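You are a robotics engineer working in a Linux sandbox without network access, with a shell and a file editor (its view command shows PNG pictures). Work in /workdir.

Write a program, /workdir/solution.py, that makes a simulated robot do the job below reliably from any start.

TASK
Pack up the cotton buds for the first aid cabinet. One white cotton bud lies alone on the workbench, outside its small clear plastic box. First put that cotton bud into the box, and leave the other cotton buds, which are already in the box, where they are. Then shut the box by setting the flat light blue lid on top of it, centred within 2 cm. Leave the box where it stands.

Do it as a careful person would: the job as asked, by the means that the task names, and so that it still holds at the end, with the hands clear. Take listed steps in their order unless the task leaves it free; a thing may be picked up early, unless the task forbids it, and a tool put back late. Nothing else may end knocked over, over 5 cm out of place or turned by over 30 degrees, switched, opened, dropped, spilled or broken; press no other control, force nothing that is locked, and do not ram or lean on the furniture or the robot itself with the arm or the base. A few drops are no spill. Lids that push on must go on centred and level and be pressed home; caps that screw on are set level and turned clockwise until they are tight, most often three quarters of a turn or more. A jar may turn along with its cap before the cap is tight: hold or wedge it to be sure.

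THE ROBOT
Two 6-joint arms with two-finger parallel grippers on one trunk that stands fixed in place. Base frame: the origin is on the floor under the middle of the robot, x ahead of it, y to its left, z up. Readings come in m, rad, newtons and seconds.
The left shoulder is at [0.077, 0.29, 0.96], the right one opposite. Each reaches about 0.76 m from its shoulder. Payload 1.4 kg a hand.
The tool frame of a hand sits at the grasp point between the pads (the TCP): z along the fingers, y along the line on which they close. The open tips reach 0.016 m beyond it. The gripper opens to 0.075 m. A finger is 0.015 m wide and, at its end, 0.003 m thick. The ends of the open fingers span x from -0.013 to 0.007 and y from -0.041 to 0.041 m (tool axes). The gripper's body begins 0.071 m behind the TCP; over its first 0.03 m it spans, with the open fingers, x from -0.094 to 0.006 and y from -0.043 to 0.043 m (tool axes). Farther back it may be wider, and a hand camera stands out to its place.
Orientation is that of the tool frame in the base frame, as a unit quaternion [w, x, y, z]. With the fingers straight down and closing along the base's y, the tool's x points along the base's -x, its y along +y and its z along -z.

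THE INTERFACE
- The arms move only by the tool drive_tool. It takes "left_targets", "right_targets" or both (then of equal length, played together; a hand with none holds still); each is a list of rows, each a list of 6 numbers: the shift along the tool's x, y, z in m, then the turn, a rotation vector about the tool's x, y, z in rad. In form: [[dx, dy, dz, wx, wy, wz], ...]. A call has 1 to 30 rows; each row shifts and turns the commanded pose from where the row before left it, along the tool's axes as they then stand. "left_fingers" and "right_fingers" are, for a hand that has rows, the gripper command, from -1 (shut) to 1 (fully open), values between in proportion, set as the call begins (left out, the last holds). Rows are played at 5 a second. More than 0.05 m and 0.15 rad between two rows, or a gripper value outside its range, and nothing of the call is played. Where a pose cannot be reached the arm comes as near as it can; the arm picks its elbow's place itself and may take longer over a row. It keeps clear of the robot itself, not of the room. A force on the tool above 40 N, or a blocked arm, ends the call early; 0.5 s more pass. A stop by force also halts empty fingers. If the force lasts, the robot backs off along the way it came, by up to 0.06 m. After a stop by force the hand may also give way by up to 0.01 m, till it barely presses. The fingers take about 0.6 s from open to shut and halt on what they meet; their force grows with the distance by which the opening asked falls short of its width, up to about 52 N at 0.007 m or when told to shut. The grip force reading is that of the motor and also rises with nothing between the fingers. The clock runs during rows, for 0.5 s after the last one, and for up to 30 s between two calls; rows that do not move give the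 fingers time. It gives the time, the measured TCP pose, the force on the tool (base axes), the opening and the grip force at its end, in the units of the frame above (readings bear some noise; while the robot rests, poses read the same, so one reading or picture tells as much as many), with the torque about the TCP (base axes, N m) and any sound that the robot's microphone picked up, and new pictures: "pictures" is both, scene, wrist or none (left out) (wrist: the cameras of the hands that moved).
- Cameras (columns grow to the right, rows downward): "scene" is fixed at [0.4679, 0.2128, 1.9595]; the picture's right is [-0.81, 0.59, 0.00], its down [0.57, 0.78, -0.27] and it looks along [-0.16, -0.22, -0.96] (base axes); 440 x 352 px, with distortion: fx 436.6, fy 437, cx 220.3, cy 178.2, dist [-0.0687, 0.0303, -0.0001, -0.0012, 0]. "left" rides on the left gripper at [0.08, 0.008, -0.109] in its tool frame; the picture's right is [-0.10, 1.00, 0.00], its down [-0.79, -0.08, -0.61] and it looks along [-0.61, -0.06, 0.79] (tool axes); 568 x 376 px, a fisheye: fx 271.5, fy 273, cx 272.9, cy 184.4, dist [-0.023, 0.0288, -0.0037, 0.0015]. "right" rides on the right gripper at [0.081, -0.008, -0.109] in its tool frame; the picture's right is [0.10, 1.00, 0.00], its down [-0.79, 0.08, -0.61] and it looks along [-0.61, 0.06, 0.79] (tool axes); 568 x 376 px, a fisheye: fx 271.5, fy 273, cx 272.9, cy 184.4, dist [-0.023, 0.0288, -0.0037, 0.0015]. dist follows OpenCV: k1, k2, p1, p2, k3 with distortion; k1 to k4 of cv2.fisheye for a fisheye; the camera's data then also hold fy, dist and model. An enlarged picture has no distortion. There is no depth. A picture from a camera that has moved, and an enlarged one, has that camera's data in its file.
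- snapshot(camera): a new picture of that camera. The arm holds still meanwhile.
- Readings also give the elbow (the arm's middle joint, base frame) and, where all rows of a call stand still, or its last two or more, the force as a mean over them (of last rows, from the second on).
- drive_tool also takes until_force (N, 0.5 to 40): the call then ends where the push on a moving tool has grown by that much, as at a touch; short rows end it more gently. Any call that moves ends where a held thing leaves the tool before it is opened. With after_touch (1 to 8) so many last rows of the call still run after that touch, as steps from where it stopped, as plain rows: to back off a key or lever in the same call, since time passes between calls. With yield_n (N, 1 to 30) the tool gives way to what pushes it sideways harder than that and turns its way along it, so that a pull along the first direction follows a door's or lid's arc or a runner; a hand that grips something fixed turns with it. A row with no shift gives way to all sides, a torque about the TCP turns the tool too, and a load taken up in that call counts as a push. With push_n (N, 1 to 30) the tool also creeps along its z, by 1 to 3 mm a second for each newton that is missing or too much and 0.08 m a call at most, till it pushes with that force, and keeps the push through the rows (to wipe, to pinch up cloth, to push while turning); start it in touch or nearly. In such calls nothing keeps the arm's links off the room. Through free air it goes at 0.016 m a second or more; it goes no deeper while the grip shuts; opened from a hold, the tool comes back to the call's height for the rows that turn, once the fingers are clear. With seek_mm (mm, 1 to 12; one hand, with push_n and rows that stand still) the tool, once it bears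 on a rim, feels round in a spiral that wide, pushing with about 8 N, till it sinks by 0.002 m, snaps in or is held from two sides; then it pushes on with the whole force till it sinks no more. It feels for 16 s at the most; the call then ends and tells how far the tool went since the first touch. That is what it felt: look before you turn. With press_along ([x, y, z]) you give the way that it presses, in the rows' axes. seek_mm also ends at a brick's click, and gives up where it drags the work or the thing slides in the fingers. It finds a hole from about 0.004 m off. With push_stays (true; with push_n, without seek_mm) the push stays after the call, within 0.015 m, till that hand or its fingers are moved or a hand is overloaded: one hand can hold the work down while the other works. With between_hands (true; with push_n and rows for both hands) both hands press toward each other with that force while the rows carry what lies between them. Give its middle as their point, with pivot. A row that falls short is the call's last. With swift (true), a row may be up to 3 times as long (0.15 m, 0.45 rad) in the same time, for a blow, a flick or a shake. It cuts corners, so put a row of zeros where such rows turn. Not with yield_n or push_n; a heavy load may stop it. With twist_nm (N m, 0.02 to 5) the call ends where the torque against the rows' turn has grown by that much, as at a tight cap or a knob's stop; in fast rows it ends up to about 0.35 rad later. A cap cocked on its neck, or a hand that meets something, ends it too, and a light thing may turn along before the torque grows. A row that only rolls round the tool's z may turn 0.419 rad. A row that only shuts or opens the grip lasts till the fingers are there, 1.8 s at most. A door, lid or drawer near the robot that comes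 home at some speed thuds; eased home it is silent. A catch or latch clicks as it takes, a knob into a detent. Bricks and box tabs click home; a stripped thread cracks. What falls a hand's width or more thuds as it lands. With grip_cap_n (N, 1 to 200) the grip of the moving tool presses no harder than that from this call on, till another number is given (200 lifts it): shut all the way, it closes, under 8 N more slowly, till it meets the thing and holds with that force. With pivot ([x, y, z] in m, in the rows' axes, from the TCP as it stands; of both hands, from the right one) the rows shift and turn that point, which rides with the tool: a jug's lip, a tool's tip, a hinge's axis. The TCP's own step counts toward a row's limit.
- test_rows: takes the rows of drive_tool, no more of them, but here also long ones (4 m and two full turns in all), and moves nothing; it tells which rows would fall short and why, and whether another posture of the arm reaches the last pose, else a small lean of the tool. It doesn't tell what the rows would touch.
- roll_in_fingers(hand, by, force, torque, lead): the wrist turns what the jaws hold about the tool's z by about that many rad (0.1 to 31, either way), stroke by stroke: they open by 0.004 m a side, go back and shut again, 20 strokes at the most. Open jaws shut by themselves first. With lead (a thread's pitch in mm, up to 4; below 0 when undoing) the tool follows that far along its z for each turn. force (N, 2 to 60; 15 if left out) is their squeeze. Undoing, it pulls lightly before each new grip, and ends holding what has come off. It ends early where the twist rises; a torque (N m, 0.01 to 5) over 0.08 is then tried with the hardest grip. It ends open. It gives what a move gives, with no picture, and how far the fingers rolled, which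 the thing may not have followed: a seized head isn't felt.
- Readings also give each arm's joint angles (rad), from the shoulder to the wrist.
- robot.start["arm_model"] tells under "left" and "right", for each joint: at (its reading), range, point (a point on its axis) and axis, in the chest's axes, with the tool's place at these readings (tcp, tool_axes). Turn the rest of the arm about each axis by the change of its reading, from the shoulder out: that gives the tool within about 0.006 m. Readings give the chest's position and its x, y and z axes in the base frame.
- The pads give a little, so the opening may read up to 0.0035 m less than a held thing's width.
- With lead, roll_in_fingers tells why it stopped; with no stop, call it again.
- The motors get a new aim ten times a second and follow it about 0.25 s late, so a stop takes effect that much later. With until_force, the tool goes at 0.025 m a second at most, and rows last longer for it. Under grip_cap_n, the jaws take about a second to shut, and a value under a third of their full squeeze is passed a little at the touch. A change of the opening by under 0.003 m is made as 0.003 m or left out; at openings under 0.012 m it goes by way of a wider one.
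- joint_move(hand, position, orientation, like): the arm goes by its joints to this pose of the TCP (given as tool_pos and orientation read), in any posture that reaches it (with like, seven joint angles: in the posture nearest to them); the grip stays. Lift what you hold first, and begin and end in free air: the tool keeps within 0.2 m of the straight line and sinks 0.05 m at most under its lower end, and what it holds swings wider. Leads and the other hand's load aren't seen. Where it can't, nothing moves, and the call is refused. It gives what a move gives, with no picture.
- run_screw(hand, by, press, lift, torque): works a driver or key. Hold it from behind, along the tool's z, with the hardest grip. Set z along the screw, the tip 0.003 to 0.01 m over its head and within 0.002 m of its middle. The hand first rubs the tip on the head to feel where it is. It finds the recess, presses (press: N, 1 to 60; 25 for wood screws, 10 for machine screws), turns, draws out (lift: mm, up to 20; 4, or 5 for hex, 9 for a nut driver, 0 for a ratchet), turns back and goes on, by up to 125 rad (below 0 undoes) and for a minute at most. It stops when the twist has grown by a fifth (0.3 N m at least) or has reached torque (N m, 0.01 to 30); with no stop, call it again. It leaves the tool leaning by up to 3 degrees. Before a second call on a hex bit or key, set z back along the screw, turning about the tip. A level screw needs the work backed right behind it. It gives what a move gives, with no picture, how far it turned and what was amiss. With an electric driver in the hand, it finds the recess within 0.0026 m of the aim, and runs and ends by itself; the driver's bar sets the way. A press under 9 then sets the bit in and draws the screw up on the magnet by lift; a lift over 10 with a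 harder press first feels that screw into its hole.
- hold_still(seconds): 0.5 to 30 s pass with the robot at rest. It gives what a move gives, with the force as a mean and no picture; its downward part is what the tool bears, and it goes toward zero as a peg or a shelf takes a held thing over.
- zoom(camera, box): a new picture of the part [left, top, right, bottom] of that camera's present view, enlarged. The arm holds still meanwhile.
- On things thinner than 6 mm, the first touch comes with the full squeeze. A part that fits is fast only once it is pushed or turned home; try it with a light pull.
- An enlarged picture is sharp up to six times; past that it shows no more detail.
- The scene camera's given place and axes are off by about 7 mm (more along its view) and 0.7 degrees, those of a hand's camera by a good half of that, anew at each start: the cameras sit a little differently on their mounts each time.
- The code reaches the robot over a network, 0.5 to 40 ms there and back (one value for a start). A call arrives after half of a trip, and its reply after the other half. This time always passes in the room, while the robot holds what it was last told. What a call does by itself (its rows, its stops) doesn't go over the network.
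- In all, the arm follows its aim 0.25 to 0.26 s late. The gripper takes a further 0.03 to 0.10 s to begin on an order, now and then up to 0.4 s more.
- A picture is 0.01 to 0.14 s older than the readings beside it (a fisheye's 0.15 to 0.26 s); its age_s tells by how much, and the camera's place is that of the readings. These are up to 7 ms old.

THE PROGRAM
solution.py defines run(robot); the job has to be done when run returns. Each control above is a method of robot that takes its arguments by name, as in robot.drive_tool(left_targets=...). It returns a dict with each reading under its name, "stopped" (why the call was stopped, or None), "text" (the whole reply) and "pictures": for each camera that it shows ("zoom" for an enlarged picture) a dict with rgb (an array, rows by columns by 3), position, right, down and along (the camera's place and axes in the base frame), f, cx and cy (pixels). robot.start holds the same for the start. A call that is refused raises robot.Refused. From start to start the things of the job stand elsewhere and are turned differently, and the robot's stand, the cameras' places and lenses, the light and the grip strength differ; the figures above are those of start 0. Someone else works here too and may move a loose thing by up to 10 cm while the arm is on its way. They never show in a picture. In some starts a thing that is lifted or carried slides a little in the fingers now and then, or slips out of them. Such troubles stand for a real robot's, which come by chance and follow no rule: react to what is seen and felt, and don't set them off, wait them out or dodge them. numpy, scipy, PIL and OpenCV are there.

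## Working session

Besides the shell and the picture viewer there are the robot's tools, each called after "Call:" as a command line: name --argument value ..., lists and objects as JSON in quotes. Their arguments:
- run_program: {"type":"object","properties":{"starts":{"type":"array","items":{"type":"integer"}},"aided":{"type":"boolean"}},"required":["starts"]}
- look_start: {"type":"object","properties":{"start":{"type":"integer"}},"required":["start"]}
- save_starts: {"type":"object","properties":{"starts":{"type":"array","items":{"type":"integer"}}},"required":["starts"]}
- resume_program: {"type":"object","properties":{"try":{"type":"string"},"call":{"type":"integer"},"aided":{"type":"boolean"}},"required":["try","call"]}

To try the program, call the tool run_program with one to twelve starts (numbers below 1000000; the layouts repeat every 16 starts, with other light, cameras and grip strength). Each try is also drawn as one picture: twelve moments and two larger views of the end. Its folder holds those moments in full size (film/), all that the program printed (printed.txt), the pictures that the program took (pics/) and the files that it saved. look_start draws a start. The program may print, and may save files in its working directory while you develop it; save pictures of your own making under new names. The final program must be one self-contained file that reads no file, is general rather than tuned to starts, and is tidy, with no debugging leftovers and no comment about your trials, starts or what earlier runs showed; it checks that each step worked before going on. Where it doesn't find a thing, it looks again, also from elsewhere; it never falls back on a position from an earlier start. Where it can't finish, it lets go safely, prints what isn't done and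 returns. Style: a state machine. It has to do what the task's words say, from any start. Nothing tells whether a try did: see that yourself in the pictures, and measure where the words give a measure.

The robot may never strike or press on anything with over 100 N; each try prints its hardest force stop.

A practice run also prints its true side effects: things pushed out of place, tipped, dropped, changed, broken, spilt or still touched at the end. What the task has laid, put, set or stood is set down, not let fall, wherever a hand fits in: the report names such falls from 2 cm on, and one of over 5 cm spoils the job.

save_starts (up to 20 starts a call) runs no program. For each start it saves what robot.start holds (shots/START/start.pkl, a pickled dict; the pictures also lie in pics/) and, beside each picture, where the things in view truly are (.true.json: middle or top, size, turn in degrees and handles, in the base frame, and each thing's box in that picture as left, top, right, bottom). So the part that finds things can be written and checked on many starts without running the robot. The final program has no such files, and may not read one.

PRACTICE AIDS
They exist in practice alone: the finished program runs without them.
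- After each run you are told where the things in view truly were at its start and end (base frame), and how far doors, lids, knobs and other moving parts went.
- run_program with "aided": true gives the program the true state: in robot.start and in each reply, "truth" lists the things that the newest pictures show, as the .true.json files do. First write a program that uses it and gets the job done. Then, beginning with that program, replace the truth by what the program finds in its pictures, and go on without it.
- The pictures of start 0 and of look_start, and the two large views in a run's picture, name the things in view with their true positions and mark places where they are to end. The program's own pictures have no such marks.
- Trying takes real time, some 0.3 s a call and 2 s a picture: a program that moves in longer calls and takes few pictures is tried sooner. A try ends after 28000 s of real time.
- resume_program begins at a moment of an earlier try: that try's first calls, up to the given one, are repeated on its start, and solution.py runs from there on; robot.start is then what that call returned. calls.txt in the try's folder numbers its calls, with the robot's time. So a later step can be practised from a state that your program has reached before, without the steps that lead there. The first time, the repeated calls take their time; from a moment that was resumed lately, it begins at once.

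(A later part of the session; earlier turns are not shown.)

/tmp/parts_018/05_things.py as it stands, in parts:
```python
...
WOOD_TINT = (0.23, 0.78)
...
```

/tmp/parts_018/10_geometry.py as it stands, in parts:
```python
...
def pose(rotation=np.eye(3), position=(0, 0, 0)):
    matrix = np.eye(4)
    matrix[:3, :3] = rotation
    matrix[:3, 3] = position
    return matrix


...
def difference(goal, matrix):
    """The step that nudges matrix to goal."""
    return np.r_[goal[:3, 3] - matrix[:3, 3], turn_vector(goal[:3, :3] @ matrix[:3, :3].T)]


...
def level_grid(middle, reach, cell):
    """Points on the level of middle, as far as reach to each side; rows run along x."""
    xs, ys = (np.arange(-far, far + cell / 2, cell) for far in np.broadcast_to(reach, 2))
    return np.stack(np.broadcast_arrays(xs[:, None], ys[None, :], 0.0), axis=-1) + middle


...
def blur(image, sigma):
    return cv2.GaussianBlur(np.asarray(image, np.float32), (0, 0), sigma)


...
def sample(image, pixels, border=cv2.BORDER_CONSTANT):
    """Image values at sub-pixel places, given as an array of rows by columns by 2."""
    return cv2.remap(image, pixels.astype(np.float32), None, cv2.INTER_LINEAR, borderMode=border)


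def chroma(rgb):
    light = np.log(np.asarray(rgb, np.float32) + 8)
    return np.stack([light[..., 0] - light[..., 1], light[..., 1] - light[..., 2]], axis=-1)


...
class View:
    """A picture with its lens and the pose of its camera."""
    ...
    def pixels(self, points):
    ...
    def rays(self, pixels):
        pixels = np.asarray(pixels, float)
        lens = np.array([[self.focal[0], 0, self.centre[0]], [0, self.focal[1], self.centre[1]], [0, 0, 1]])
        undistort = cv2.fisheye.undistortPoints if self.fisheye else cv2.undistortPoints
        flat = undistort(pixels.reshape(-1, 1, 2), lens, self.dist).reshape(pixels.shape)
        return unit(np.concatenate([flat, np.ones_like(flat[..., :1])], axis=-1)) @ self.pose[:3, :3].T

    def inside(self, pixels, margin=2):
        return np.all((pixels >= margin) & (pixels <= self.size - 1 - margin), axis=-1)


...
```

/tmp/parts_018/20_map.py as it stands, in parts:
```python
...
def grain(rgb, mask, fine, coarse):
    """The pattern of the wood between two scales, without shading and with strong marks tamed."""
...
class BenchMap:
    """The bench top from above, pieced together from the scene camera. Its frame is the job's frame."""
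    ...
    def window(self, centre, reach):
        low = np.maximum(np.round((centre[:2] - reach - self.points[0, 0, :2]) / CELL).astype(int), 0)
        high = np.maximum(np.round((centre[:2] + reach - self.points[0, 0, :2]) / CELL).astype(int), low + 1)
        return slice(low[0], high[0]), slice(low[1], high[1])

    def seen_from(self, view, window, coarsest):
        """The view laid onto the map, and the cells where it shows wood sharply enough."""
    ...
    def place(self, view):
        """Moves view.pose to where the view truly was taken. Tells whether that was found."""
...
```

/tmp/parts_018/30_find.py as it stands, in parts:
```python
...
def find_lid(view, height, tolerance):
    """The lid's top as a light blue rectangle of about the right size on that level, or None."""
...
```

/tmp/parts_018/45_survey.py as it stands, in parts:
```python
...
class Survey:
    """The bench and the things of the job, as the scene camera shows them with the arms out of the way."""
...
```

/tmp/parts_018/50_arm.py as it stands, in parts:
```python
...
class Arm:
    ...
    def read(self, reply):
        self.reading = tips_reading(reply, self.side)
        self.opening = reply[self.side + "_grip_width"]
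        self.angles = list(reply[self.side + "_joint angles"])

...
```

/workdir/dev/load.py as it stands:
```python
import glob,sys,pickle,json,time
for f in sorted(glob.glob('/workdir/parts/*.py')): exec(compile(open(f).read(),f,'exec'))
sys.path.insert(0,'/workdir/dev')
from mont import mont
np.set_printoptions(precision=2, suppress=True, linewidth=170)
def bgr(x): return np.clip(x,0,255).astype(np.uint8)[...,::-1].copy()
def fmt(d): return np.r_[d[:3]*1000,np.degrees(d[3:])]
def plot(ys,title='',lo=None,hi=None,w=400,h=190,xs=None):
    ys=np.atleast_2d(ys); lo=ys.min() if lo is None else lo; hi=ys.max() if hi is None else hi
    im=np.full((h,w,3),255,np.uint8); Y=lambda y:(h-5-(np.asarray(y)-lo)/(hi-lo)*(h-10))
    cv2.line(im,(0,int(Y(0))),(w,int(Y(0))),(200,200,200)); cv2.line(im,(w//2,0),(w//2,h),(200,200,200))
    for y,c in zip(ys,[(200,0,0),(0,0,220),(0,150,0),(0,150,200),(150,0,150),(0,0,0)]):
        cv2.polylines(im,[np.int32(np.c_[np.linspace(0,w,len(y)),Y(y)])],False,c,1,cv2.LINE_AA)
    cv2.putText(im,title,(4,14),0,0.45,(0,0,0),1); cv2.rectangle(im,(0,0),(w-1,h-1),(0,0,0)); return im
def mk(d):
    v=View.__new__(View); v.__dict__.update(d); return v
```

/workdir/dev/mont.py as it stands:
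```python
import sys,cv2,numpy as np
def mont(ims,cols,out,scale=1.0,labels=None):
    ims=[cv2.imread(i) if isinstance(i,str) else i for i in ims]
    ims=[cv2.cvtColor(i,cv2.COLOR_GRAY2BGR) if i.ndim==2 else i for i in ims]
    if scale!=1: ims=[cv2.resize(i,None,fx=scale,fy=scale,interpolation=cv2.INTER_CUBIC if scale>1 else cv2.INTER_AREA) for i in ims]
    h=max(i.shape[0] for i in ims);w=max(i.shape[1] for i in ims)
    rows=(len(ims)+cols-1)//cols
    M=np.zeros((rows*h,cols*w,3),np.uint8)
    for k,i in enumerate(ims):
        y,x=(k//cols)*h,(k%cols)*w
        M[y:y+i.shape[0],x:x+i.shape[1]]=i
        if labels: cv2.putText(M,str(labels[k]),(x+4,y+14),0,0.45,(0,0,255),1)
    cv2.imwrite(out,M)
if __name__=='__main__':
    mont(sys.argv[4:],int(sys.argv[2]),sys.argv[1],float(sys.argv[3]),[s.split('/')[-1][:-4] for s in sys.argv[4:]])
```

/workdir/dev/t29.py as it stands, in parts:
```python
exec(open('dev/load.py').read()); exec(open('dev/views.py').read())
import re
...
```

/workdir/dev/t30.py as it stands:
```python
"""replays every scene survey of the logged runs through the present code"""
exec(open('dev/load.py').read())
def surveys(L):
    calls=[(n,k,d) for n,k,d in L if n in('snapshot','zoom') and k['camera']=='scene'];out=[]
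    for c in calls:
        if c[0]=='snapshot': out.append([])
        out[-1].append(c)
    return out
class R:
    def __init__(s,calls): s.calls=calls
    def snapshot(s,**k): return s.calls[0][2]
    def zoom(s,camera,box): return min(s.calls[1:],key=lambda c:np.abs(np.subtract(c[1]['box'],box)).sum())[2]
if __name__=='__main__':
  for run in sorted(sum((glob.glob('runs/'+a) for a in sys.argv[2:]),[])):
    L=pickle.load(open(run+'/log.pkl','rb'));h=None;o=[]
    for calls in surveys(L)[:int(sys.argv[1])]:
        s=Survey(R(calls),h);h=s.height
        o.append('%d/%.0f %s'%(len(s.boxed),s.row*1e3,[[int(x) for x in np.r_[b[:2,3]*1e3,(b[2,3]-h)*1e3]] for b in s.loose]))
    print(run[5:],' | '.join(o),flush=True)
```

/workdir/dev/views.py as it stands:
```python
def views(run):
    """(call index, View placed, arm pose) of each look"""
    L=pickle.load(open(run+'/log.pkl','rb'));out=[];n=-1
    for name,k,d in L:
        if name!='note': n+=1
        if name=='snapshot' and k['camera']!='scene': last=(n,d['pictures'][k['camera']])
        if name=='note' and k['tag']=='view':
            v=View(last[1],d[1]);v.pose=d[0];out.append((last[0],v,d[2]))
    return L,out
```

View /workdir/v1.png

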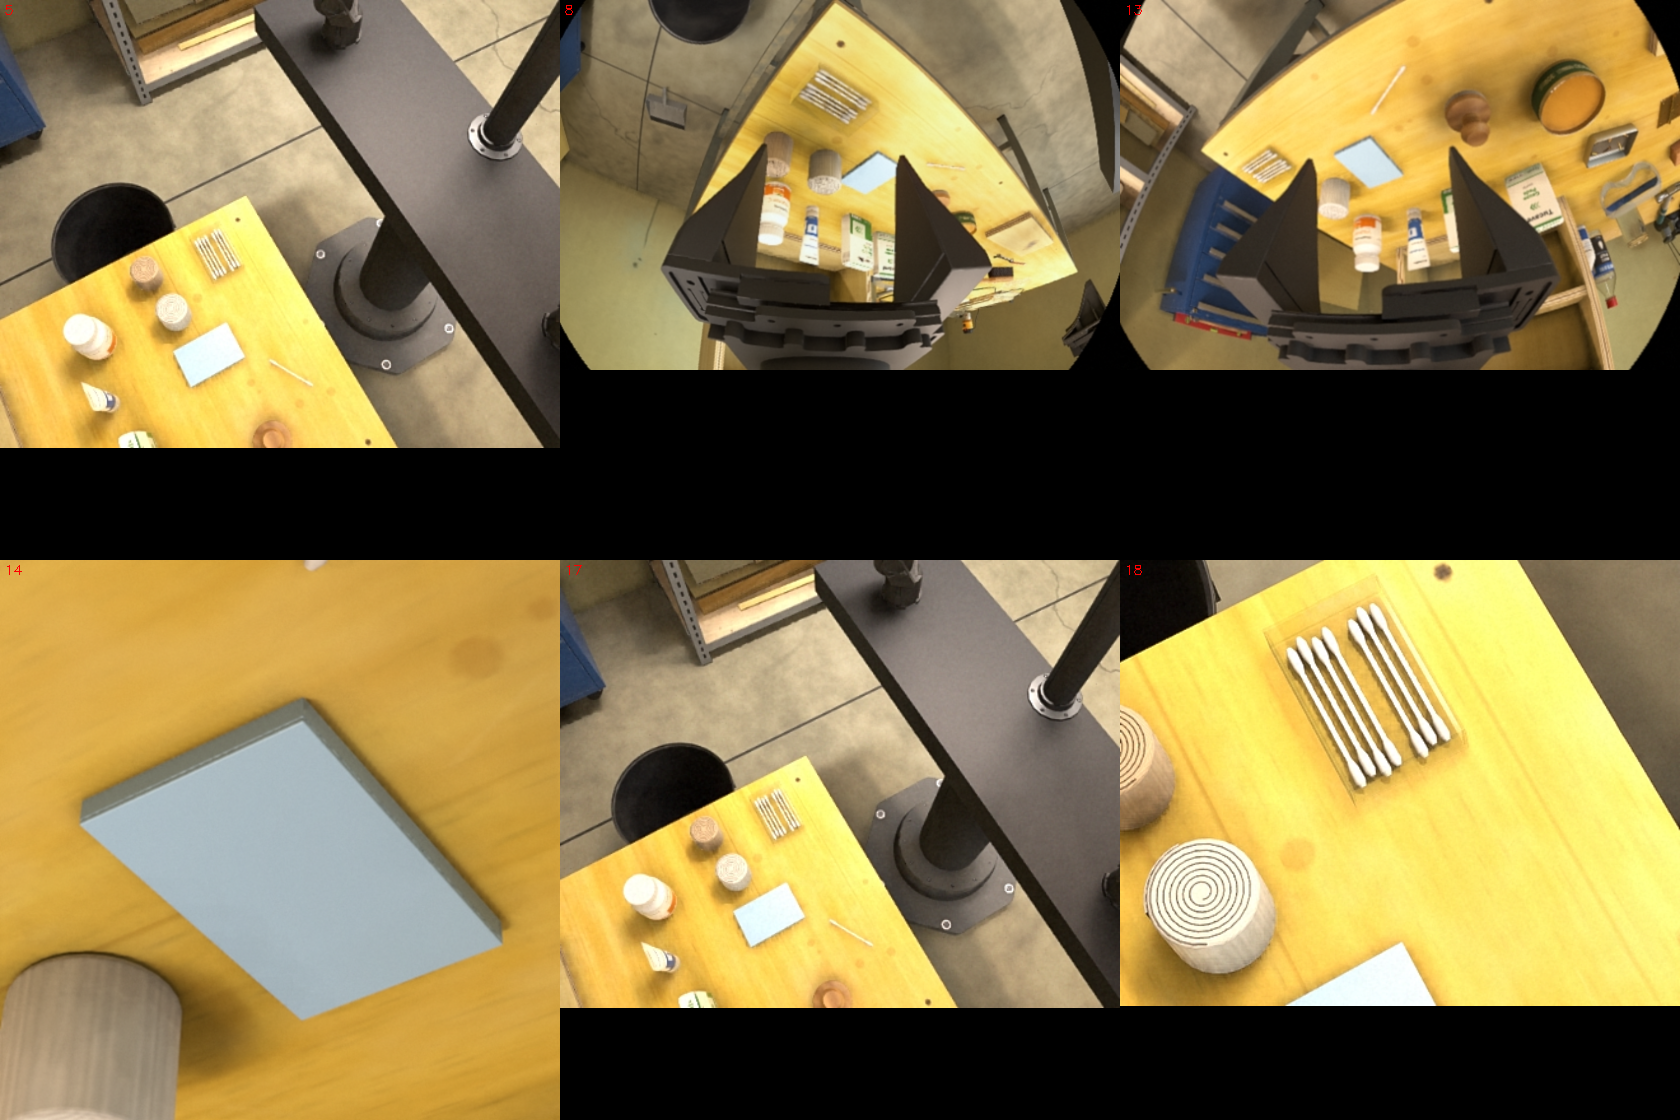

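Call:
save_starts --starts '[2000,2001,2002,2003,2004,2005,2006,2007,2008,2009,2010,2011,2012,2013,2014,2015,2016,2017,2018,2019]'

```text
shots/2000: start.pkl, pics/000_scene.true.json, pics/000_right.true.json, pics/000_left.true.json
shots/2001: start.pkl, pics/000_scene.true.json, pics/000_right.true.json, pics/000_left.true.json
shots/2002: start.pkl, pics/000_scene.true.json, pics/000_right.true.json, pics/000_left.true.json
shots/2003: start.pkl, pics/000_scene.true.json, pics/000_right.true.json, pics/000_left.true.json
shots/2004: start.pkl, pics/000_scene.true.json, pics/000_right.true.json, pics/000_left.true.json
shots/2005: start.pkl, pics/000_scene.true.json, pics/000_right.true.json, pics/000_left.true.json
shots/2006: start.pkl, pics/000_scene.true.json, pics/000_right.true.json, pics/000_left.true.json
shots/2007: start.pkl, pics/000_scene.true.json, pics/000_right.true.json, pics/000_left.true.json
shots/2008: start.pkl, pics/000_scene.true.json, pics/000_right.true.json, pics/000_left.true.json
shots/2009: start.pkl, pics/000_scene.true.json, pics/000_right.true.json, pics/000_left.true.json
shots/2010: start.pkl, pics/000_scene.true.json, pics/000_right.true.json, pics/000_left.true.json
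shots/2011: start.pkl, pics/000_scene.true.json, pics/000_right.true.json, pics/000_left.true.json
shots/2012: start.pkl, pics/000_scene.true.json, pics/000_right.true.json, pics/000_left.true.json
shots/2013: start.pkl, pics/000_scene.true.json, pics/000_right.true.json, pics/000_left.true.json
shots/2014: start.pkl, pics/000_scene.true.json, pics/000_right.true.json, pics/000_left.true.json
shots/2015: start.pkl, pics/000_scene.true.json, pics/000_right.true.json, pics/000_left.true.json
shots/2016: start.pkl, pics/000_scene.true.json, pics/000_right.true.json, pics/000_left.true.json
shots/2017: start.pkl, pics/000_scene.true.json, pics/000_right.true.json, pics/000_left.true.json
shots/2018: start.pkl, pics/000_scene.true.json, pics/000_right.true.json, pics/000_left.true.json
shots/2019: start.pkl, pics/000_scene.true.json, pics/000_right.true.json, pics/000_left.true.json
```

Call:
save_starts --starts '[2020,2021,2022,2023,2024,2025,2026,2027,2028,2029,2030,2031,2032,2033,2034,2035,2036,2037,2038,2039]'

```text
shots/2020: start.pkl, pics/000_scene.true.json, pics/000_right.true.json, pics/000_left.true.json
shots/2021: start.pkl, pics/000_scene.true.json, pics/000_right.true.json, pics/000_left.true.json
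shots/2022: start.pkl, pics/000_scene.true.json, pics/000_right.true.json, pics/000_left.true.json
shots/2023: start.pkl, pics/000_scene.true.json, pics/000_right.true.json, pics/000_left.true.json
shots/2024: start.pkl, pics/000_scene.true.json, pics/000_right.true.json, pics/000_left.true.json
shots/2025: start.pkl, pics/000_scene.true.json, pics/000_right.true.json, pics/000_left.true.json
shots/2026: start.pkl, pics/000_scene.true.json, pics/000_right.true.json, pics/000_left.true.json
shots/2027: start.pkl, pics/000_scene.true.json, pics/000_right.true.json, pics/000_left.true.json
shots/2028: start.pkl, pics/000_scene.true.json, pics/000_right.true.json, pics/000_left.true.json
shots/2029: start.pkl, pics/000_scene.true.json, pics/000_right.true.json, pics/000_left.true.json
shots/2030: start.pkl, pics/000_scene.true.json, pics/000_right.true.json, pics/000_left.true.json
shots/2031: start.pkl, pics/000_scene.true.json, pics/000_right.true.json, pics/000_left.true.json
shots/2032: start.pkl, pics/000_scene.true.json, pics/000_right.true.json, pics/000_left.true.json
shots/2033: start.pkl, pics/000_scene.true.json, pics/000_right.true.json, pics/000_left.true.json
shots/2034: start.pkl, pics/000_scene.true.json, pics/000_right.true.json, pics/000_left.true.json
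shots/2035: start.pkl, pics/000_scene.true.json, pics/000_right.true.json, pics/000_left.true.json
shots/2036: start.pkl, pics/000_scene.true.json, pics/000_right.true.json, pics/000_left.true.json
shots/2037: start.pkl, pics/000_scene.true.json, pics/000_right.true.json, pics/000_left.true.json
shots/2038: start.pkl, pics/000_scene.true.json, pics/000_right.true.json, pics/000_left.true.json
shots/2039: start.pkl, pics/000_scene.true.json, pics/000_right.true.json, pics/000_left.true.json
```

Call:
save_starts --starts '[2040,2041,2042,2043,2044,2045,2046,2047,2048,2049,2050,2051,2052,2053,2054,2055,2056,2057,2058,2059]'

```text
shots/2040: start.pkl, pics/000_scene.true.json, pics/000_right.true.json, pics/000_left.true.json
shots/2041: start.pkl, pics/000_scene.true.json, pics/000_right.true.json, pics/000_left.true.json
shots/2042: start.pkl, pics/000_scene.true.json, pics/000_right.true.json, pics/000_left.true.json
shots/2043: start.pkl, pics/000_scene.true.json, pics/000_right.true.json, pics/000_left.true.json
shots/2044: start.pkl, pics/000_scene.true.json, pics/000_right.true.json, pics/000_left.true.json
shots/2045: start.pkl, pics/000_scene.true.json, pics/000_right.true.json, pics/000_left.true.json
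shots/2046: start.pkl, pics/000_scene.true.json, pics/000_right.true.json, pics/000_left.true.json
shots/2047: start.pkl, pics/000_scene.true.json, pics/000_right.true.json, pics/000_left.true.json
shots/2048: start.pkl, pics/000_scene.true.json, pics/000_right.true.json, pics/000_left.true.json
shots/2049: start.pkl, pics/000_scene.true.json, pics/000_right.true.json, pics/000_left.true.json
shots/2050: start.pkl, pics/000_scene.true.json, pics/000_right.true.json, pics/000_left.true.json
shots/2051: start.pkl, pics/000_scene.true.json, pics/000_right.true.json, pics/000_left.true.json
shots/2052: start.pkl, pics/000_scene.true.json, pics/000_right.true.json, pics/000_left.true.json
shots/2053: start.pkl, pics/000_scene.true.json, pics/000_right.true.json, pics/000_left.true.json
shots/2054: start.pkl, pics/000_scene.true.json, pics/000_right.true.json, pics/000_left.true.json
shots/2055: start.pkl, pics/000_scene.true.json, pics/000_right.true.json, pics/000_left.true.json
shots/2056: start.pkl, pics/000_scene.true.json, pics/000_right.true.json, pics/000_left.true.json
shots/2057: start.pkl, pics/000_scene.true.json, pics/000_right.true.json, pics/000_left.true.json
shots/2058: start.pkl, pics/000_scene.true.json, pics/000_right.true.json, pics/000_left.true.json
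shots/2059: start.pkl, pics/000_scene.true.json, pics/000_right.true.json, pics/000_left.true.json
```

Call:
save_starts --starts '[2060,2061,2062,2063,2064,2065,2066,2067,2068,2069,2070,2071,2072,2073,2074,2075,2076,2077,2078,2079]'

```text
shots/2060: start.pkl, pics/000_scene.true.json, pics/000_right.true.json, pics/000_left.true.json
shots/2061: start.pkl, pics/000_scene.true.json, pics/000_right.true.json, pics/000_left.true.json
shots/2062: start.pkl, pics/000_scene.true.json, pics/000_right.true.json, pics/000_left.true.json
shots/2063: start.pkl, pics/000_scene.true.json, pics/000_right.true.json, pics/000_left.true.json
shots/2064: start.pkl, pics/000_scene.true.json, pics/000_right.true.json, pics/000_left.true.json
shots/2065: start.pkl, pics/000_scene.true.json, pics/000_right.true.json, pics/000_left.true.json
shots/2066: start.pkl, pics/000_scene.true.json, pics/000_right.true.json, pics/000_left.true.json
shots/2067: start.pkl, pics/000_scene.true.json, pics/000_right.true.json, pics/000_left.true.json
shots/2068: start.pkl, pics/000_scene.true.json, pics/000_right.true.json, pics/000_left.true.json
shots/2069: start.pkl, pics/000_scene.true.json, pics/000_right.true.json, pics/000_left.true.json
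shots/2070: start.pkl, pics/000_scene.true.json, pics/000_right.true.json, pics/000_left.true.json
shots/2071: start.pkl, pics/000_scene.true.json, pics/000_right.true.json, pics/000_left.true.json
shots/2072: start.pkl, pics/000_scene.true.json, pics/000_right.true.json, pics/000_left.true.json
shots/2073: start.pkl, pics/000_scene.true.json, pics/000_right.true.json, pics/000_left.true.json
shots/2074: start.pkl, pics/000_scene.true.json, pics/000_right.true.json, pics/000_left.true.json
shots/2075: start.pkl, pics/000_scene.true.json, pics/000_right.true.json, pics/000_left.true.json
shots/2076: start.pkl, pics/000_scene.true.json, pics/000_right.true.json, pics/000_left.true.json
shots/2077: start.pkl, pics/000_scene.true.json, pics/000_right.true.json, pics/000_left.true.json
shots/2078: start.pkl, pics/000_scene.true.json, pics/000_right.true.json, pics/000_left.true.json
shots/2079: start.pkl, pics/000_scene.true.json, pics/000_right.true.json, pics/000_left.true.json
```

```bash
cd /workdir; ls shots | wc -l; cat > dev/scenes.py <<'EOF'
def scenes():
    """(name, scene picture, true lid centre or None, box centre)"""
    out=[]
    for d in sorted(glob.glob('shots/*'),key=lambda s:int(s.split('/')[1])):
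        st=pickle.load(open(d+'/start.pkl','rb'));t=json.load(open(d+'/pics/000_scene.true.json'));t=t if isinstance(t,list) else t['things']
        g=lambda n:([x['centre'] for x in t if x['name']==n]+[None])[0]
        out.append((d[6:],st['pictures']['scene'],g('cotton bud box lid'),g('cotton bud box')))
    seen=set()
    for d in sorted(glob.glob('runs/01[3-9]_*')+glob.glob('runs/02*'),reverse=True):
        s=d.split('start')[1]
        if s in seen or not os.path.exists(d+'/log.pkl'): continue
        seen.add(s);L=pickle.load(open(d+'/log.pkl','rb'))
        r=[x for n,k,x in L if n=='snapshot' and k['camera']=='scene'][0]
        if 'truth' not in r: continue
        t=r['truth'];t=t if isinstance(t,list) else t['things']
        g=lambda n:([x['centre'] for x in t if x['name']==n]+[None])[0]
        out.append(('r'+s,r['pictures']['scene'],g('cotton bud box lid'),g('cotton bud box')))
    return out
import os
if __name__=='__main__' and 'View' not in globals():
    exec(open('dev/load.py').read());pickle.dump(scenes(),open('dev/scenes.pkl','wb'))
EOF
python dev/scenes.py; cat > dev/t32.py <<'EOF'
exec(open('dev/load.py').read())
S=pickle.load(open('dev/scenes.pkl','rb'));rows=[]
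for name,p,lid,box in S:
    v=View(p);raw=p['rgb'].astype(np.float32)
    pts=level_grid((0.5,0.1,0.78),(0.14,0.25),0.004);px=v.pixels(pts);ins=v.inside(px)
    r=sample(raw,px)[ins];w=r[(chroma(r)[:,1]>0.3)&(r[:,1]>45)]
    l=find_lid(v,0.8,0.25)
    ok=None if lid is None else (l is not None and np.linalg.norm(l[:2,3]-lid[:2])<0.04)
    lr=None if lid is None else sample(raw,v.pixels(level_grid(np.array(lid),0.008,0.002))).mean(axis=(0,1))
    rows.append(((w.max(axis=1)>=250).mean(),name,np.median(w,axis=0),np.median(chroma(w),axis=0),lr,None if lr is None else chroma((lr+8)*v.gains-8),ok,l is not None))
rows.sort(key=lambda r:-r[0])
print(len(rows),'lid visible',sum(r[6] is not None for r in rows),'found',sum(bool(r[6]) for r in rows),'false',[r[1] for r in rows if r[7] and not r[6]])
for r in rows[:22]+[r for r in rows[22:] if r[6]==False]: print('%.2f'%r[0],*r[1:7])
EOF
python dev/t32.py
```

```text
116
152 lid visible 152 found 150 false []
0.82 r1011 [254.16 226.45 104.  ] [0.11 0.74] [243.74 254.38 254.6 ] [0.04 0.04] False
0.09 r8 [223.19 166.54  70.63] [0.28 0.79] [191.79 199.5  198.33] [-0.09 -0.01] True
0.09 2066 [210.24 150.53  59.86] [0.32 0.82] [192.29 192.32 189.47] [-0.09 -0.02] True
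0.07 2051 [224.39 178.91  75.77] [0.21 0.78] [190.7  216.42 225.15] [-0.1  -0.01] True
0.03 2040 [197.18 150.11  62.04] [0.26 0.78] [186.56 201.15 207.75] [-0.1  -0.04] True
0.02 2006 [197.23 155.88  63.93] [0.23 0.8 ] [183.42 202.98 204.93] [-0.09 -0.02] True
0.01 8 [210.69 155.42  64.97] [0.28 0.8 ] [181.51 188.61 187.99] [-0.09 -0.02] True
0.01 r13 [228.45 180.47  82.86] [0.22 0.72] [188.33 207.28 219.57] [-0.09 -0.  ] True
0.01 r108 [215.25 169.5   74.78] [0.23 0.76] [174.01 190.54 195.1 ] [-0.09 -0.01] True
0.00 r5 [219.25 175.43  78.53] [0.21 0.74] [187.51 213.61 230.8 ] [-0.11  0.02] True
0.00 13 [197.96 154.71  67.46] [0.23 0.75] [181.37 200.56 212.17] [-0.1  -0.02] True
0.00 2056 [216.22 163.62  70.71] [0.25 0.78] [185.95 198.37 201.1 ] [-0.08 -0.  ] True
0.00 r1009 [218.8  176.49  77.58] [0.2  0.76] [199.73 223.24 227.35] [-0.07  0.03] True
0.00 5 [210.95 168.03  73.62] [0.22 0.75] [154.89 174.74 186.15] [-0.1   0.03] True
0.00 0 [183.38 140.25  60.1 ] [0.24 0.77] [154.26 168.23 175.81] [-0.09  0.  ] True
0.00 1 [168.2  132.37  56.21] [0.23 0.79] [154.28 171.18 184.44] [-0.1  -0.02] True
0.00 2 [185.49 134.43  54.85] [0.3 0.8] [166.59 169.97 170.59] [-0.09 -0.03] True
0.00 3 [164.9  125.97  51.28] [0.25 0.81] [137.45 152.9  156.97] [-0.11 -0.03] True
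0.00 4 [166.5  127.    50.53] [0.25 0.82] [137.65 151.73 155.58] [-0.12 -0.03] True
0.00 6 [188.81 152.91  65.17] [0.19 0.77] [156.15 180.86 190.28] [-0.1  -0.02] True
0.00 7 [174.93 133.36  56.94] [0.25 0.77] [161.13 174.86 181.02] [-0.1  -0.02] True
0.00 9 [164.82 125.54  51.44] [0.25 0.79] [158.83 170.05 173.5 ] [-0.09 -0.03] True
0.00 2023 [169.09 130.53  51.72] [0.23 0.84] [121.49 134.98 134.37] [-0.06  0.25] False
```

```bash
cd /workdir; sed -n '/^\[42 /,/^\[55 .*TROUBLE/p' runs/018_start1009/out.txt | grep -v "look 0" | cut -c1-170; sed -n '/== pick_lid/,/cannot tell/p' runs/018_start1009/out.txt | tail -14 | cut -c1-190; grep -h "look .* w 0.00" runs/01[4-8]_*/out.txt | awk '{print $NF}' | sort | uniq -c; cat > /tmp/v.py <<'EOF'
exec(open('dev/load.py').read())
ims=[];lab=[]
L=pickle.load(open('runs/018_start1009/log.pkl','rb'));n=-1
for name,k,d in L:
    if name!='note': n+=1
    if name in('snapshot',) and n in (48,55,104,133,136,139):
        im=bgr(list(d['pictures'].values())[0]['rgb']);ims.append(im);lab.append('%d'%(n))
mont(ims,3,'v1.png',labels=lab)
EOF
python /tmp/v.py
```

```text
[42 40s]   stands True
[43 42s]   glide [  3.46  -0.54 -10.21  -0.28  -0.55  -0.27] err [0.28 2.79 0.11 0.45 0.06 0.31]
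[44 44s]   glide [-0.28 -2.79 -0.11 -0.45 -0.06 -0.31] err [-0.43  0.47 -2.79  0.04  0.09  0.05]
[45 45s]   glide [ 0.43 -0.47  2.79 -0.04 -0.09 -0.05] err [-1.02 -0.03 -2.2   0.04  0.05 -0.11]
[46 46s]   glide [ 1.02  0.03  2.2  -0.04 -0.05  0.11] err [-0.18 -0.68  0.9  -0.14 -0.09  0.  ]
[48 47s]   white 0.80 960 [-0.21 -1.62 -1.58]
[48 47s]   REL bud me [-2.02  0.25 30.72] true [-2.  1. 31.] bias [-0.02 -0.75 -0.28] tilt 0 box [0.38, -0.12, 0.791] -90.0 0
[49 49s]   glide [ -0.99  -0.23 -13.42   0.04  -0.11   0.01] err [-1.2   0.48 -0.18  0.13  0.09 -0.09]
[50 51s]   glide [ 1.2  -0.48  0.18 -0.13 -0.09  0.09] err [ 0.96 -0.19 -0.18 -0.11 -0.11  0.12]
[52 51s]   white 0.74 960 [ 0.04 -0.09 -1.4 ]
[52 51s]   REL bud me [-2.4  -0.26 17.03] true [-2.  0. 17.] bias [-0.4  -0.26  0.03] tilt 0 box [0.38, -0.12, 0.791] -90.0 0
[53 53s]   glide [-0.63  0.28 -5.74  0.1   0.22 -0.1 ] err [-0.56  0.62 -1.06 -0.11  0.08 -0.05]
[55 54s]   white 0.56 960 [ 0.31  0.32 -0.16]
[55 54s] TROUBLE the cotton bud is not in the fingers as it should be
[192 230s]   look 0.69 off [ 2.15  6.36  1.98 -1.46 -1.02  0.04] d [-0.19 -0.49 -0.16 -0.22  0.32 -0.17] z 17.7 w 0.0592
[192 230s]   lid [ 380.43 -111.03  803.49   -0.27   -0.09  -90.64] d [-0.04  0.2   0.08  0.06 -0.37  0.02] [0.97 0.87 0.93 0.73]
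[192 230s]   lid-goal [ 2.   -5.92  0.34 -0.11 -0.23 -0.09]
[192 230s]   REL lid me [-5.94 -1.94 19.94] true [ 0.  0. 20.] bias [-5.94 -1.94 -0.06] tilt 1 box [0.374, -0.12, 0.791] -90.0 0
[192 230s] == release_lid
[196 235s]   look 0.67 off [ 2.75  6.46  1.63 -1.3  -0.87  0.1 ] d [ 0.6   0.1  -0.35  0.15  0.14  0.06] z 36.8 w 0.075
[196 235s]   lid [ 380.78 -110.98  803.22   -0.07    0.03  -90.77] d [ 0.34  0.05 -0.27  0.21 -0.05 -0.13] [1.   1.   0.97 1.  ]
[196 235s] == survey
[197 237s]   way [0. 0. 0. 0. 0. 0.]
[201 242s]   lid [ 379.98 -111.82  800.01   -0.     -0.     89.18] d [-0.02  1.18  5.65  0.   -0.   -0.82] [1.   1.   0.77 1.  ]
[201 242s]   lid [ 380.13 -111.52  800.99   -0.27   -0.46   89.2 ] d [ 0.15  0.3   0.98  0.12 -0.47  0.02] [1.   1.   0.93 1.  ]
[209 242s]   h 0.7799580343987089 lid [ 380.13 -111.52  800.99   -0.27   -0.46   89.2 ] box None row 0.0 boxed [] loose []
[209 242s] == decide
[209 242s] == report
      2 0.0004
     22 0.0013
     86 0.0014
     33 0.0015
     11 0.0016
      5 0.0017
```

View /workdir/v1.png

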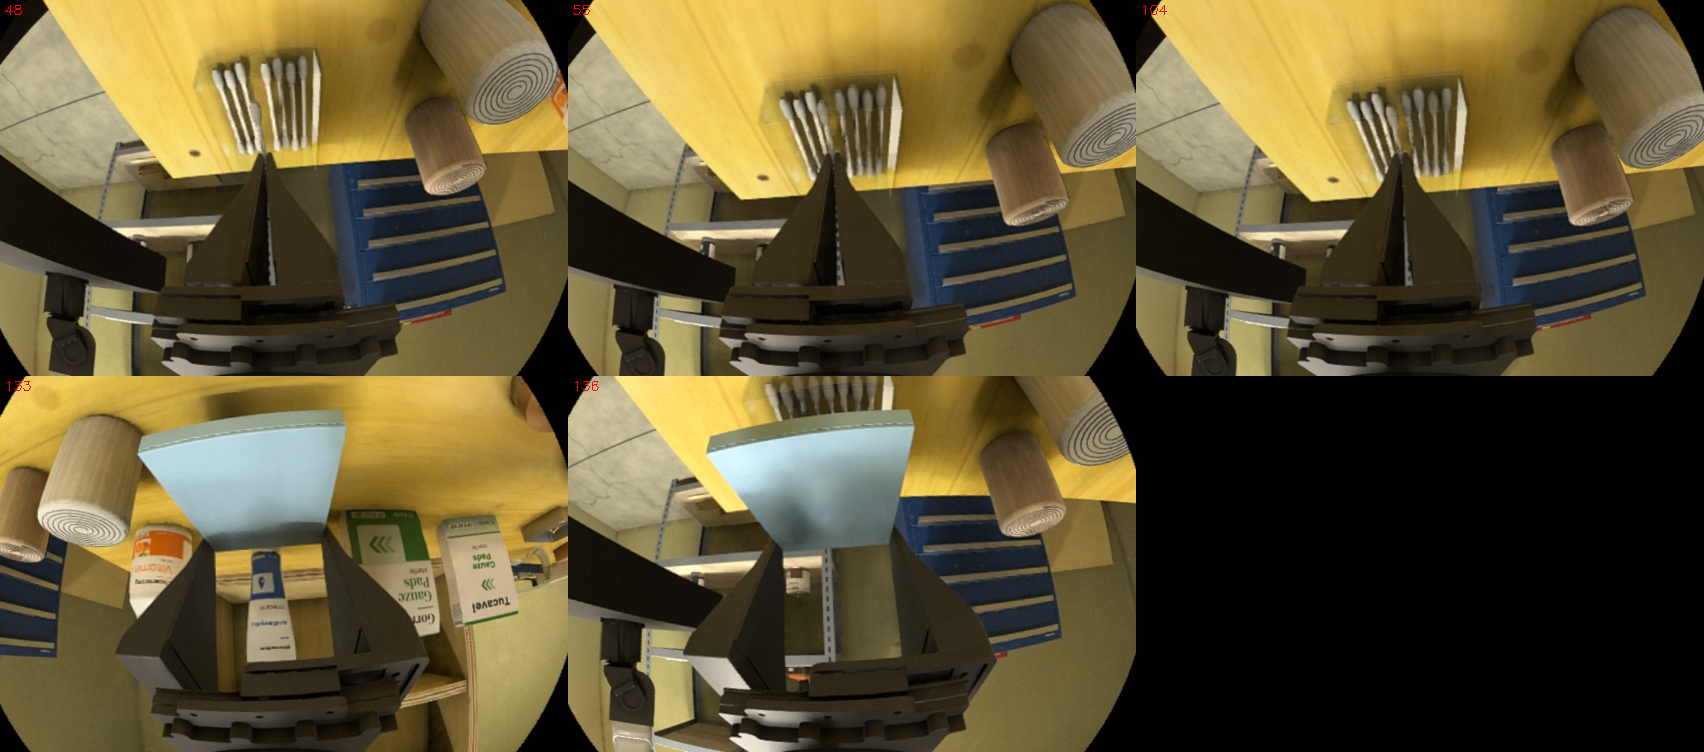

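```bash
cd /workdir; grep -E "^\[1(2[0-9]|3[0-9]|[4-7][0-9]) " runs/018_start1009/out.txt | grep -E "look|grip|TROUB|==" | cut -c1-60,100-170 | head -40; cat > /tmp/v.py <<'EOF'
exec(open('dev/load.py').read());exec(open('dev/views.py').read());exec(open('dev/t30.py').read().split("if __name__")[0].split('\n',2)[2])
L,V=views('runs/018_start1009')
sv=surveys(L);s=Survey(R(sv[0]),None);b=Survey(R(sv[2]),s.height).bench
n,v,p=[x for x in V if x[0]==136][0]
given=v.pose.copy()
f=BenchMap.refine
def g(self,view,sc,r):
    m=f(self,view,sc,r);print(sc,'%.2f'%m,fmt(difference(view.pose,given)));return m
BenchMap.refine=g
print(b.place(v))
v.pose=given
w=b.window(v.eye+0.1*v.pose[:3,2],0.22);rgb,mask=b.seen_from(v,w,0.003);print(mask.sum(),(mask&b.mask[w]).sum())
mont([bgr(rgb),bgr(rgb*mask[...,None]),bgr(b.rgb[w]*b.mask[w][...,None]),bgr(np.repeat((grain(rgb,mask,2.,7.)*5000+128)[...,None],3,2)),bgr(np.repeat((b.grains[2.,7.][w]*5000+128)[...,None],3,2))],3,'v1.png',1.2)
EOF
python /tmp/v.py
```

```text
[122 132s]   look 0.71 off [ 4.73  5.76  3.62 -2.57 -1.2  -00.4 ] z 90.2 w 0.075
[125 135s]   look 0.73 off [ 4.11  4.29  3.31 -2.6  -1.15 -00.27] z 30.2 w 0.075
[130 142s]   look 0.74 off [ 4.59  5.07  3.28 -2.55 -1.29 -00.14] z 1.6 w 0.0592
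[133 146s]   look 0.76 off [ 4.67  4.95  3.15 -2.52 -1.31 -00.06] z 39.5 w 0.0592
[133 146s] == carry_lid
[134 151s] == hook_lid
[136 152s]   look 0.16 off [ 4.67  4.95  3.15 -2.52 -1.31 -0592
[136 152s] TROUBLE the left hand cannot tell where it is
[136 152s] == recover
[140 166s]   look 0.75 off [ 4.02  4.19  3.56 -2.61 -1.28 -00.17] z 43.7 w 0.0592
[143 172s] == survey
[157 179s] == decide
[157 179s] == pick_lid
[157 179s]   grip left yaw -0 -> -91 lean 35 slide 0 cpu 1.7
[160 189s]   look 0.72 off [ 4.42  5.47  3.38 -2.74 -0.97 -00.4 ] z 84.6 w 0.075
[163 192s]   look 0.77 off [ 3.69  4.47  3.27 -2.64 -1.22 -00.23] z 30.3 w 0.075
[169 201s]   look 0.78 off [ 4.17  4.98  3.41 -2.6  -1.1  -0z 1.4 w 0.0592
[172 204s]   look 0.77 off [ 4.66  5.88  3.25 -2.69 -1.18 -00.04] z 41.4 w 0.0592
[172 204s] == carry_lid
[173 209s] == hook_lid
[175 210s]   look 0.66 off [ 3.52  7.64  2.05 -1.58 -0.84  00.61] z 43.7 w 0.0592
[178 214s]   look 0.55 off [ 2.    7.45  2.25 -1.16 -1.7   00.23] z 38.4 w 0.0592
(2.0, 7.0) 0.49 [ 6.22 -5.82 11.6   5.18  1.   -1.75]
(1.0, 4.0) 0.36 [ 0.54 -7.98 12.    6.15 -0.12 -0.65]
(2.0, 7.0) 0.44 [ 10.69 -14.19  -3.58   0.4    0.64   2.6 ]
(1.0, 4.0) 0.20 [ 10.56 -14.65  -3.64   0.15   0.98   3.47]
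(2.0, 7.0) 0.51 [ 4.37 -5.74 11.21  5.07  0.56 -1.53]
(1.0, 4.0) 0.36 [ 1.   -8.23 12.3   6.27 -0.02 -0.74]
(2.0, 7.0) 0.49 [ 6.   -5.8  11.57  5.17  0.94 -1.72]
(1.0, 4.0) 0.36 [ 0.56 -7.99 12.    6.15 -0.12 -0.66]
(2.0, 7.0) 0.44 [ 23.1  -29.36  -6.17   4.64  -5.34  -1.31]
(1.0, 4.0) 0.17 [ 22.56 -33.16  -2.34   6.88  -5.42  -1.02]
(2.0, 7.0) 0.45 [ 22.98 -29.24  -6.28   4.53  -5.36  -1.24]
(1.0, 4.0) 0.16 [ 22.57 -33.2   -2.31   6.9   -5.43  -1.03]
(2.0, 7.0) 0.44 [ 23.13 -29.51  -5.82   4.77  -5.43  -1.42]
(1.0, 4.0) 0.16 [ 22.7  -33.39  -2.23   6.94  -5.41  -1.08]
False
30310 11383
```

View /workdir/v1.png

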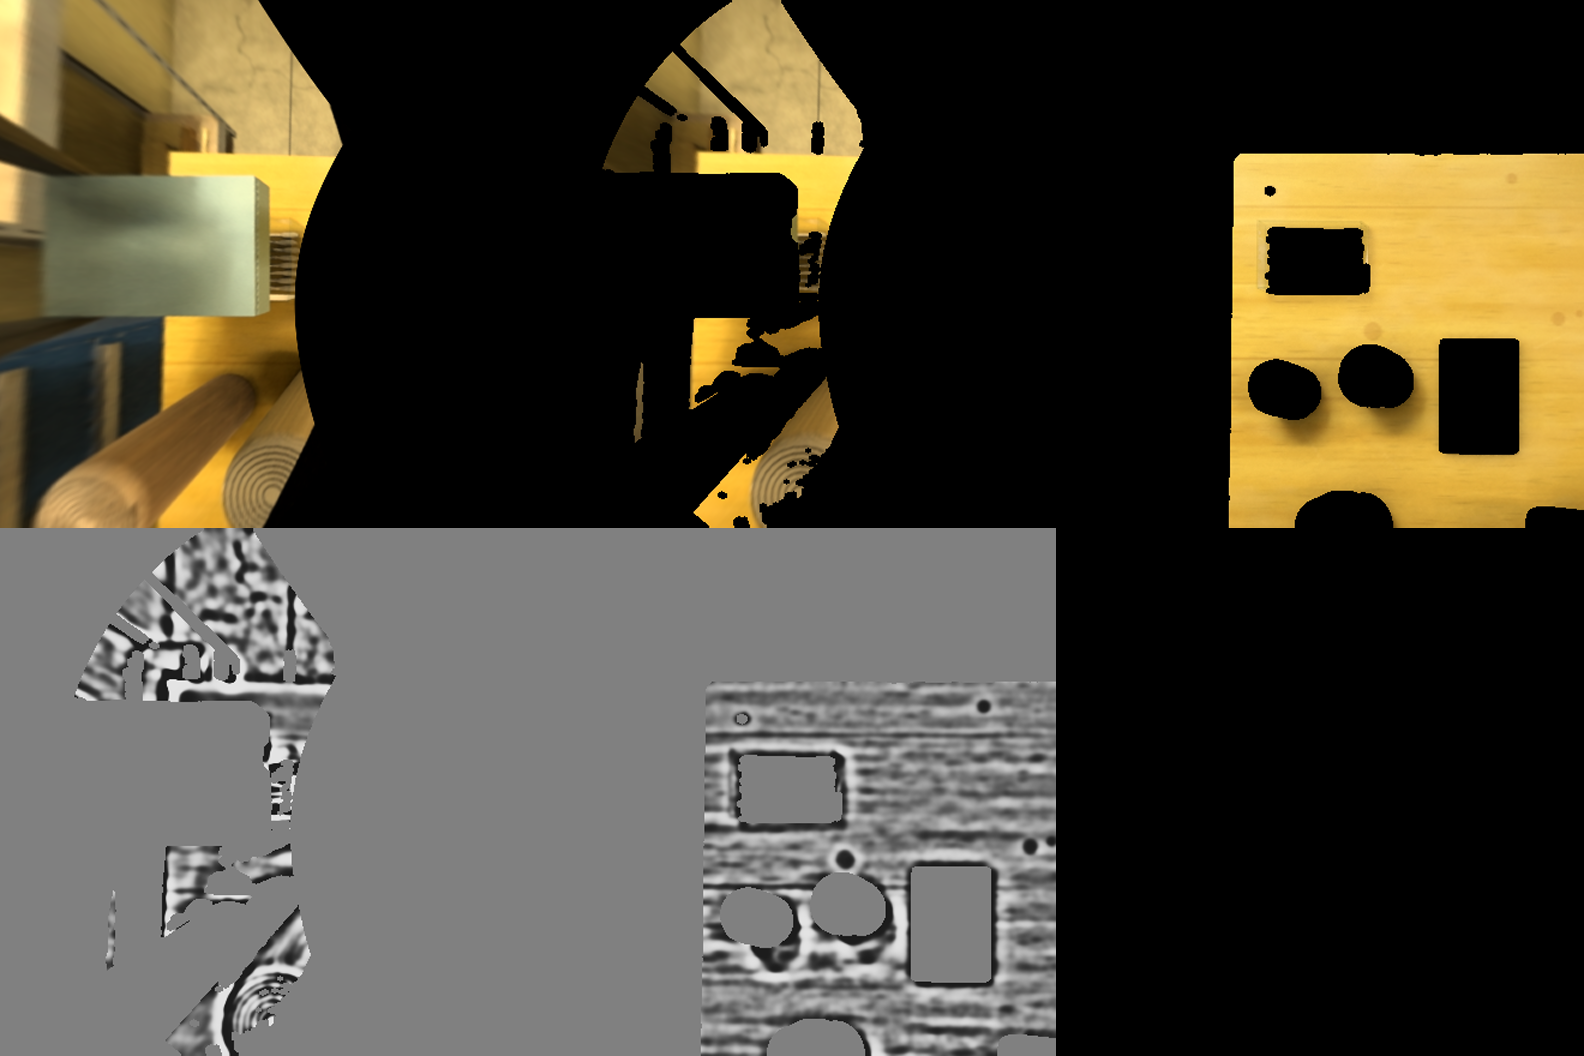

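```bash
cd /workdir; cat > dev/t33.py <<'EOF'
exec(open('dev/load.py').read());exec(open('dev/views.py').read())
def wb(rgb,sel):
    tint=chroma(blur(rgb,1.0));warm=(tint[...,1]>0.4)&(tint[...,0]>0)&(rgb[...,1]>45)&sel
    return np.median(tint[warm],axis=0)-WOOD_TINT if warm.sum()>200 else np.zeros(2)*np.nan
out={k:[] for k in('all','steep45','steep55')};names=[]
for run in sorted(glob.glob('runs/01[5678]_*')):
    L=pickle.load(open(run+'/log.pkl','rb'));n=-1;res={}
    for name,k,d in L:
        if name!='note': n+=1
        if name=='snapshot' and k['camera']!='scene':
            p=d['pictures'][k['camera']];v=View(p,np.ones(3));rgb=np.asarray(p['rgb'],np.float32)[::2,::2]
            px=np.stack(np.meshgrid(np.arange(0,568,2),np.arange(0,376,2)),-1)
            if 'rays' not in res: res['rays']={}
            if k['camera'] not in res['rays']: res['rays'][k['camera']]=v.rays(px)@v.pose[:3,:3]
            down=-(res['rays'][k['camera']]@v.pose[2,:3])
            res.setdefault(k['camera'],[]).append((n,wb(rgb,True),wb(rgb,down>0.707),wb(rgb,down>0.57)))
    for cam in('left','right'):
        if len(res.get(cam,[]))<5: continue
        ref=np.nanmedian([r[2] for r in res[cam]],axis=0)
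        for r in res[cam]:
            names.append((run[5:],r[0]))
            for i,k in enumerate(out): out[k].append(r[i+1]-ref)
for k,a in out.items():
    a=np.array(a);print(k,len(a),'nan',np.isnan(a[:,0]).sum(),'red',np.nanpercentile(a[:,0],[0,1,5,50,95,99,100]),'yellow',np.nanpercentile(a[:,1],[0,1,5,50,95,99,100]))
a=np.array(out['all']);print([names[i] for i in np.flatnonzero(np.abs(a[:,0])>0.06)])
EOF
python dev/t33.py
```

```text
all 926 nan 0 red [-0.08 -0.06 -0.05 -0.01  0.01  0.02  0.09] yellow [-0.3  -0.25 -0.21 -0.06 -0.01  0.    0.06]
steep45 926 nan 15 red [-0.04 -0.03 -0.02  0.    0.03  0.04  0.12] yellow [-0.12 -0.12 -0.05  0.    0.07  0.1   0.2 ]
steep55 926 nan 0 red [-0.04 -0.03 -0.02  0.    0.02  0.04  0.13] yellow [-0.08 -0.07 -0.04  0.01  0.07  0.1   0.19]
[('016_start12', 119), ('016_start12', 124), ('016_start12', 127), ('016_start14', 146), ('016_start14', 149), ('016_start14', 152), ('016_start7', 101), ('017_start7', 130), ('018_start1009', 136), ('018_start1009', 178), ('018_start1009', 182), ('018_start1011', 412), ('018_start1011', 417), ('018_start1011', 420), ('018_start1013', 46), ('018_start1013', 97)]
```

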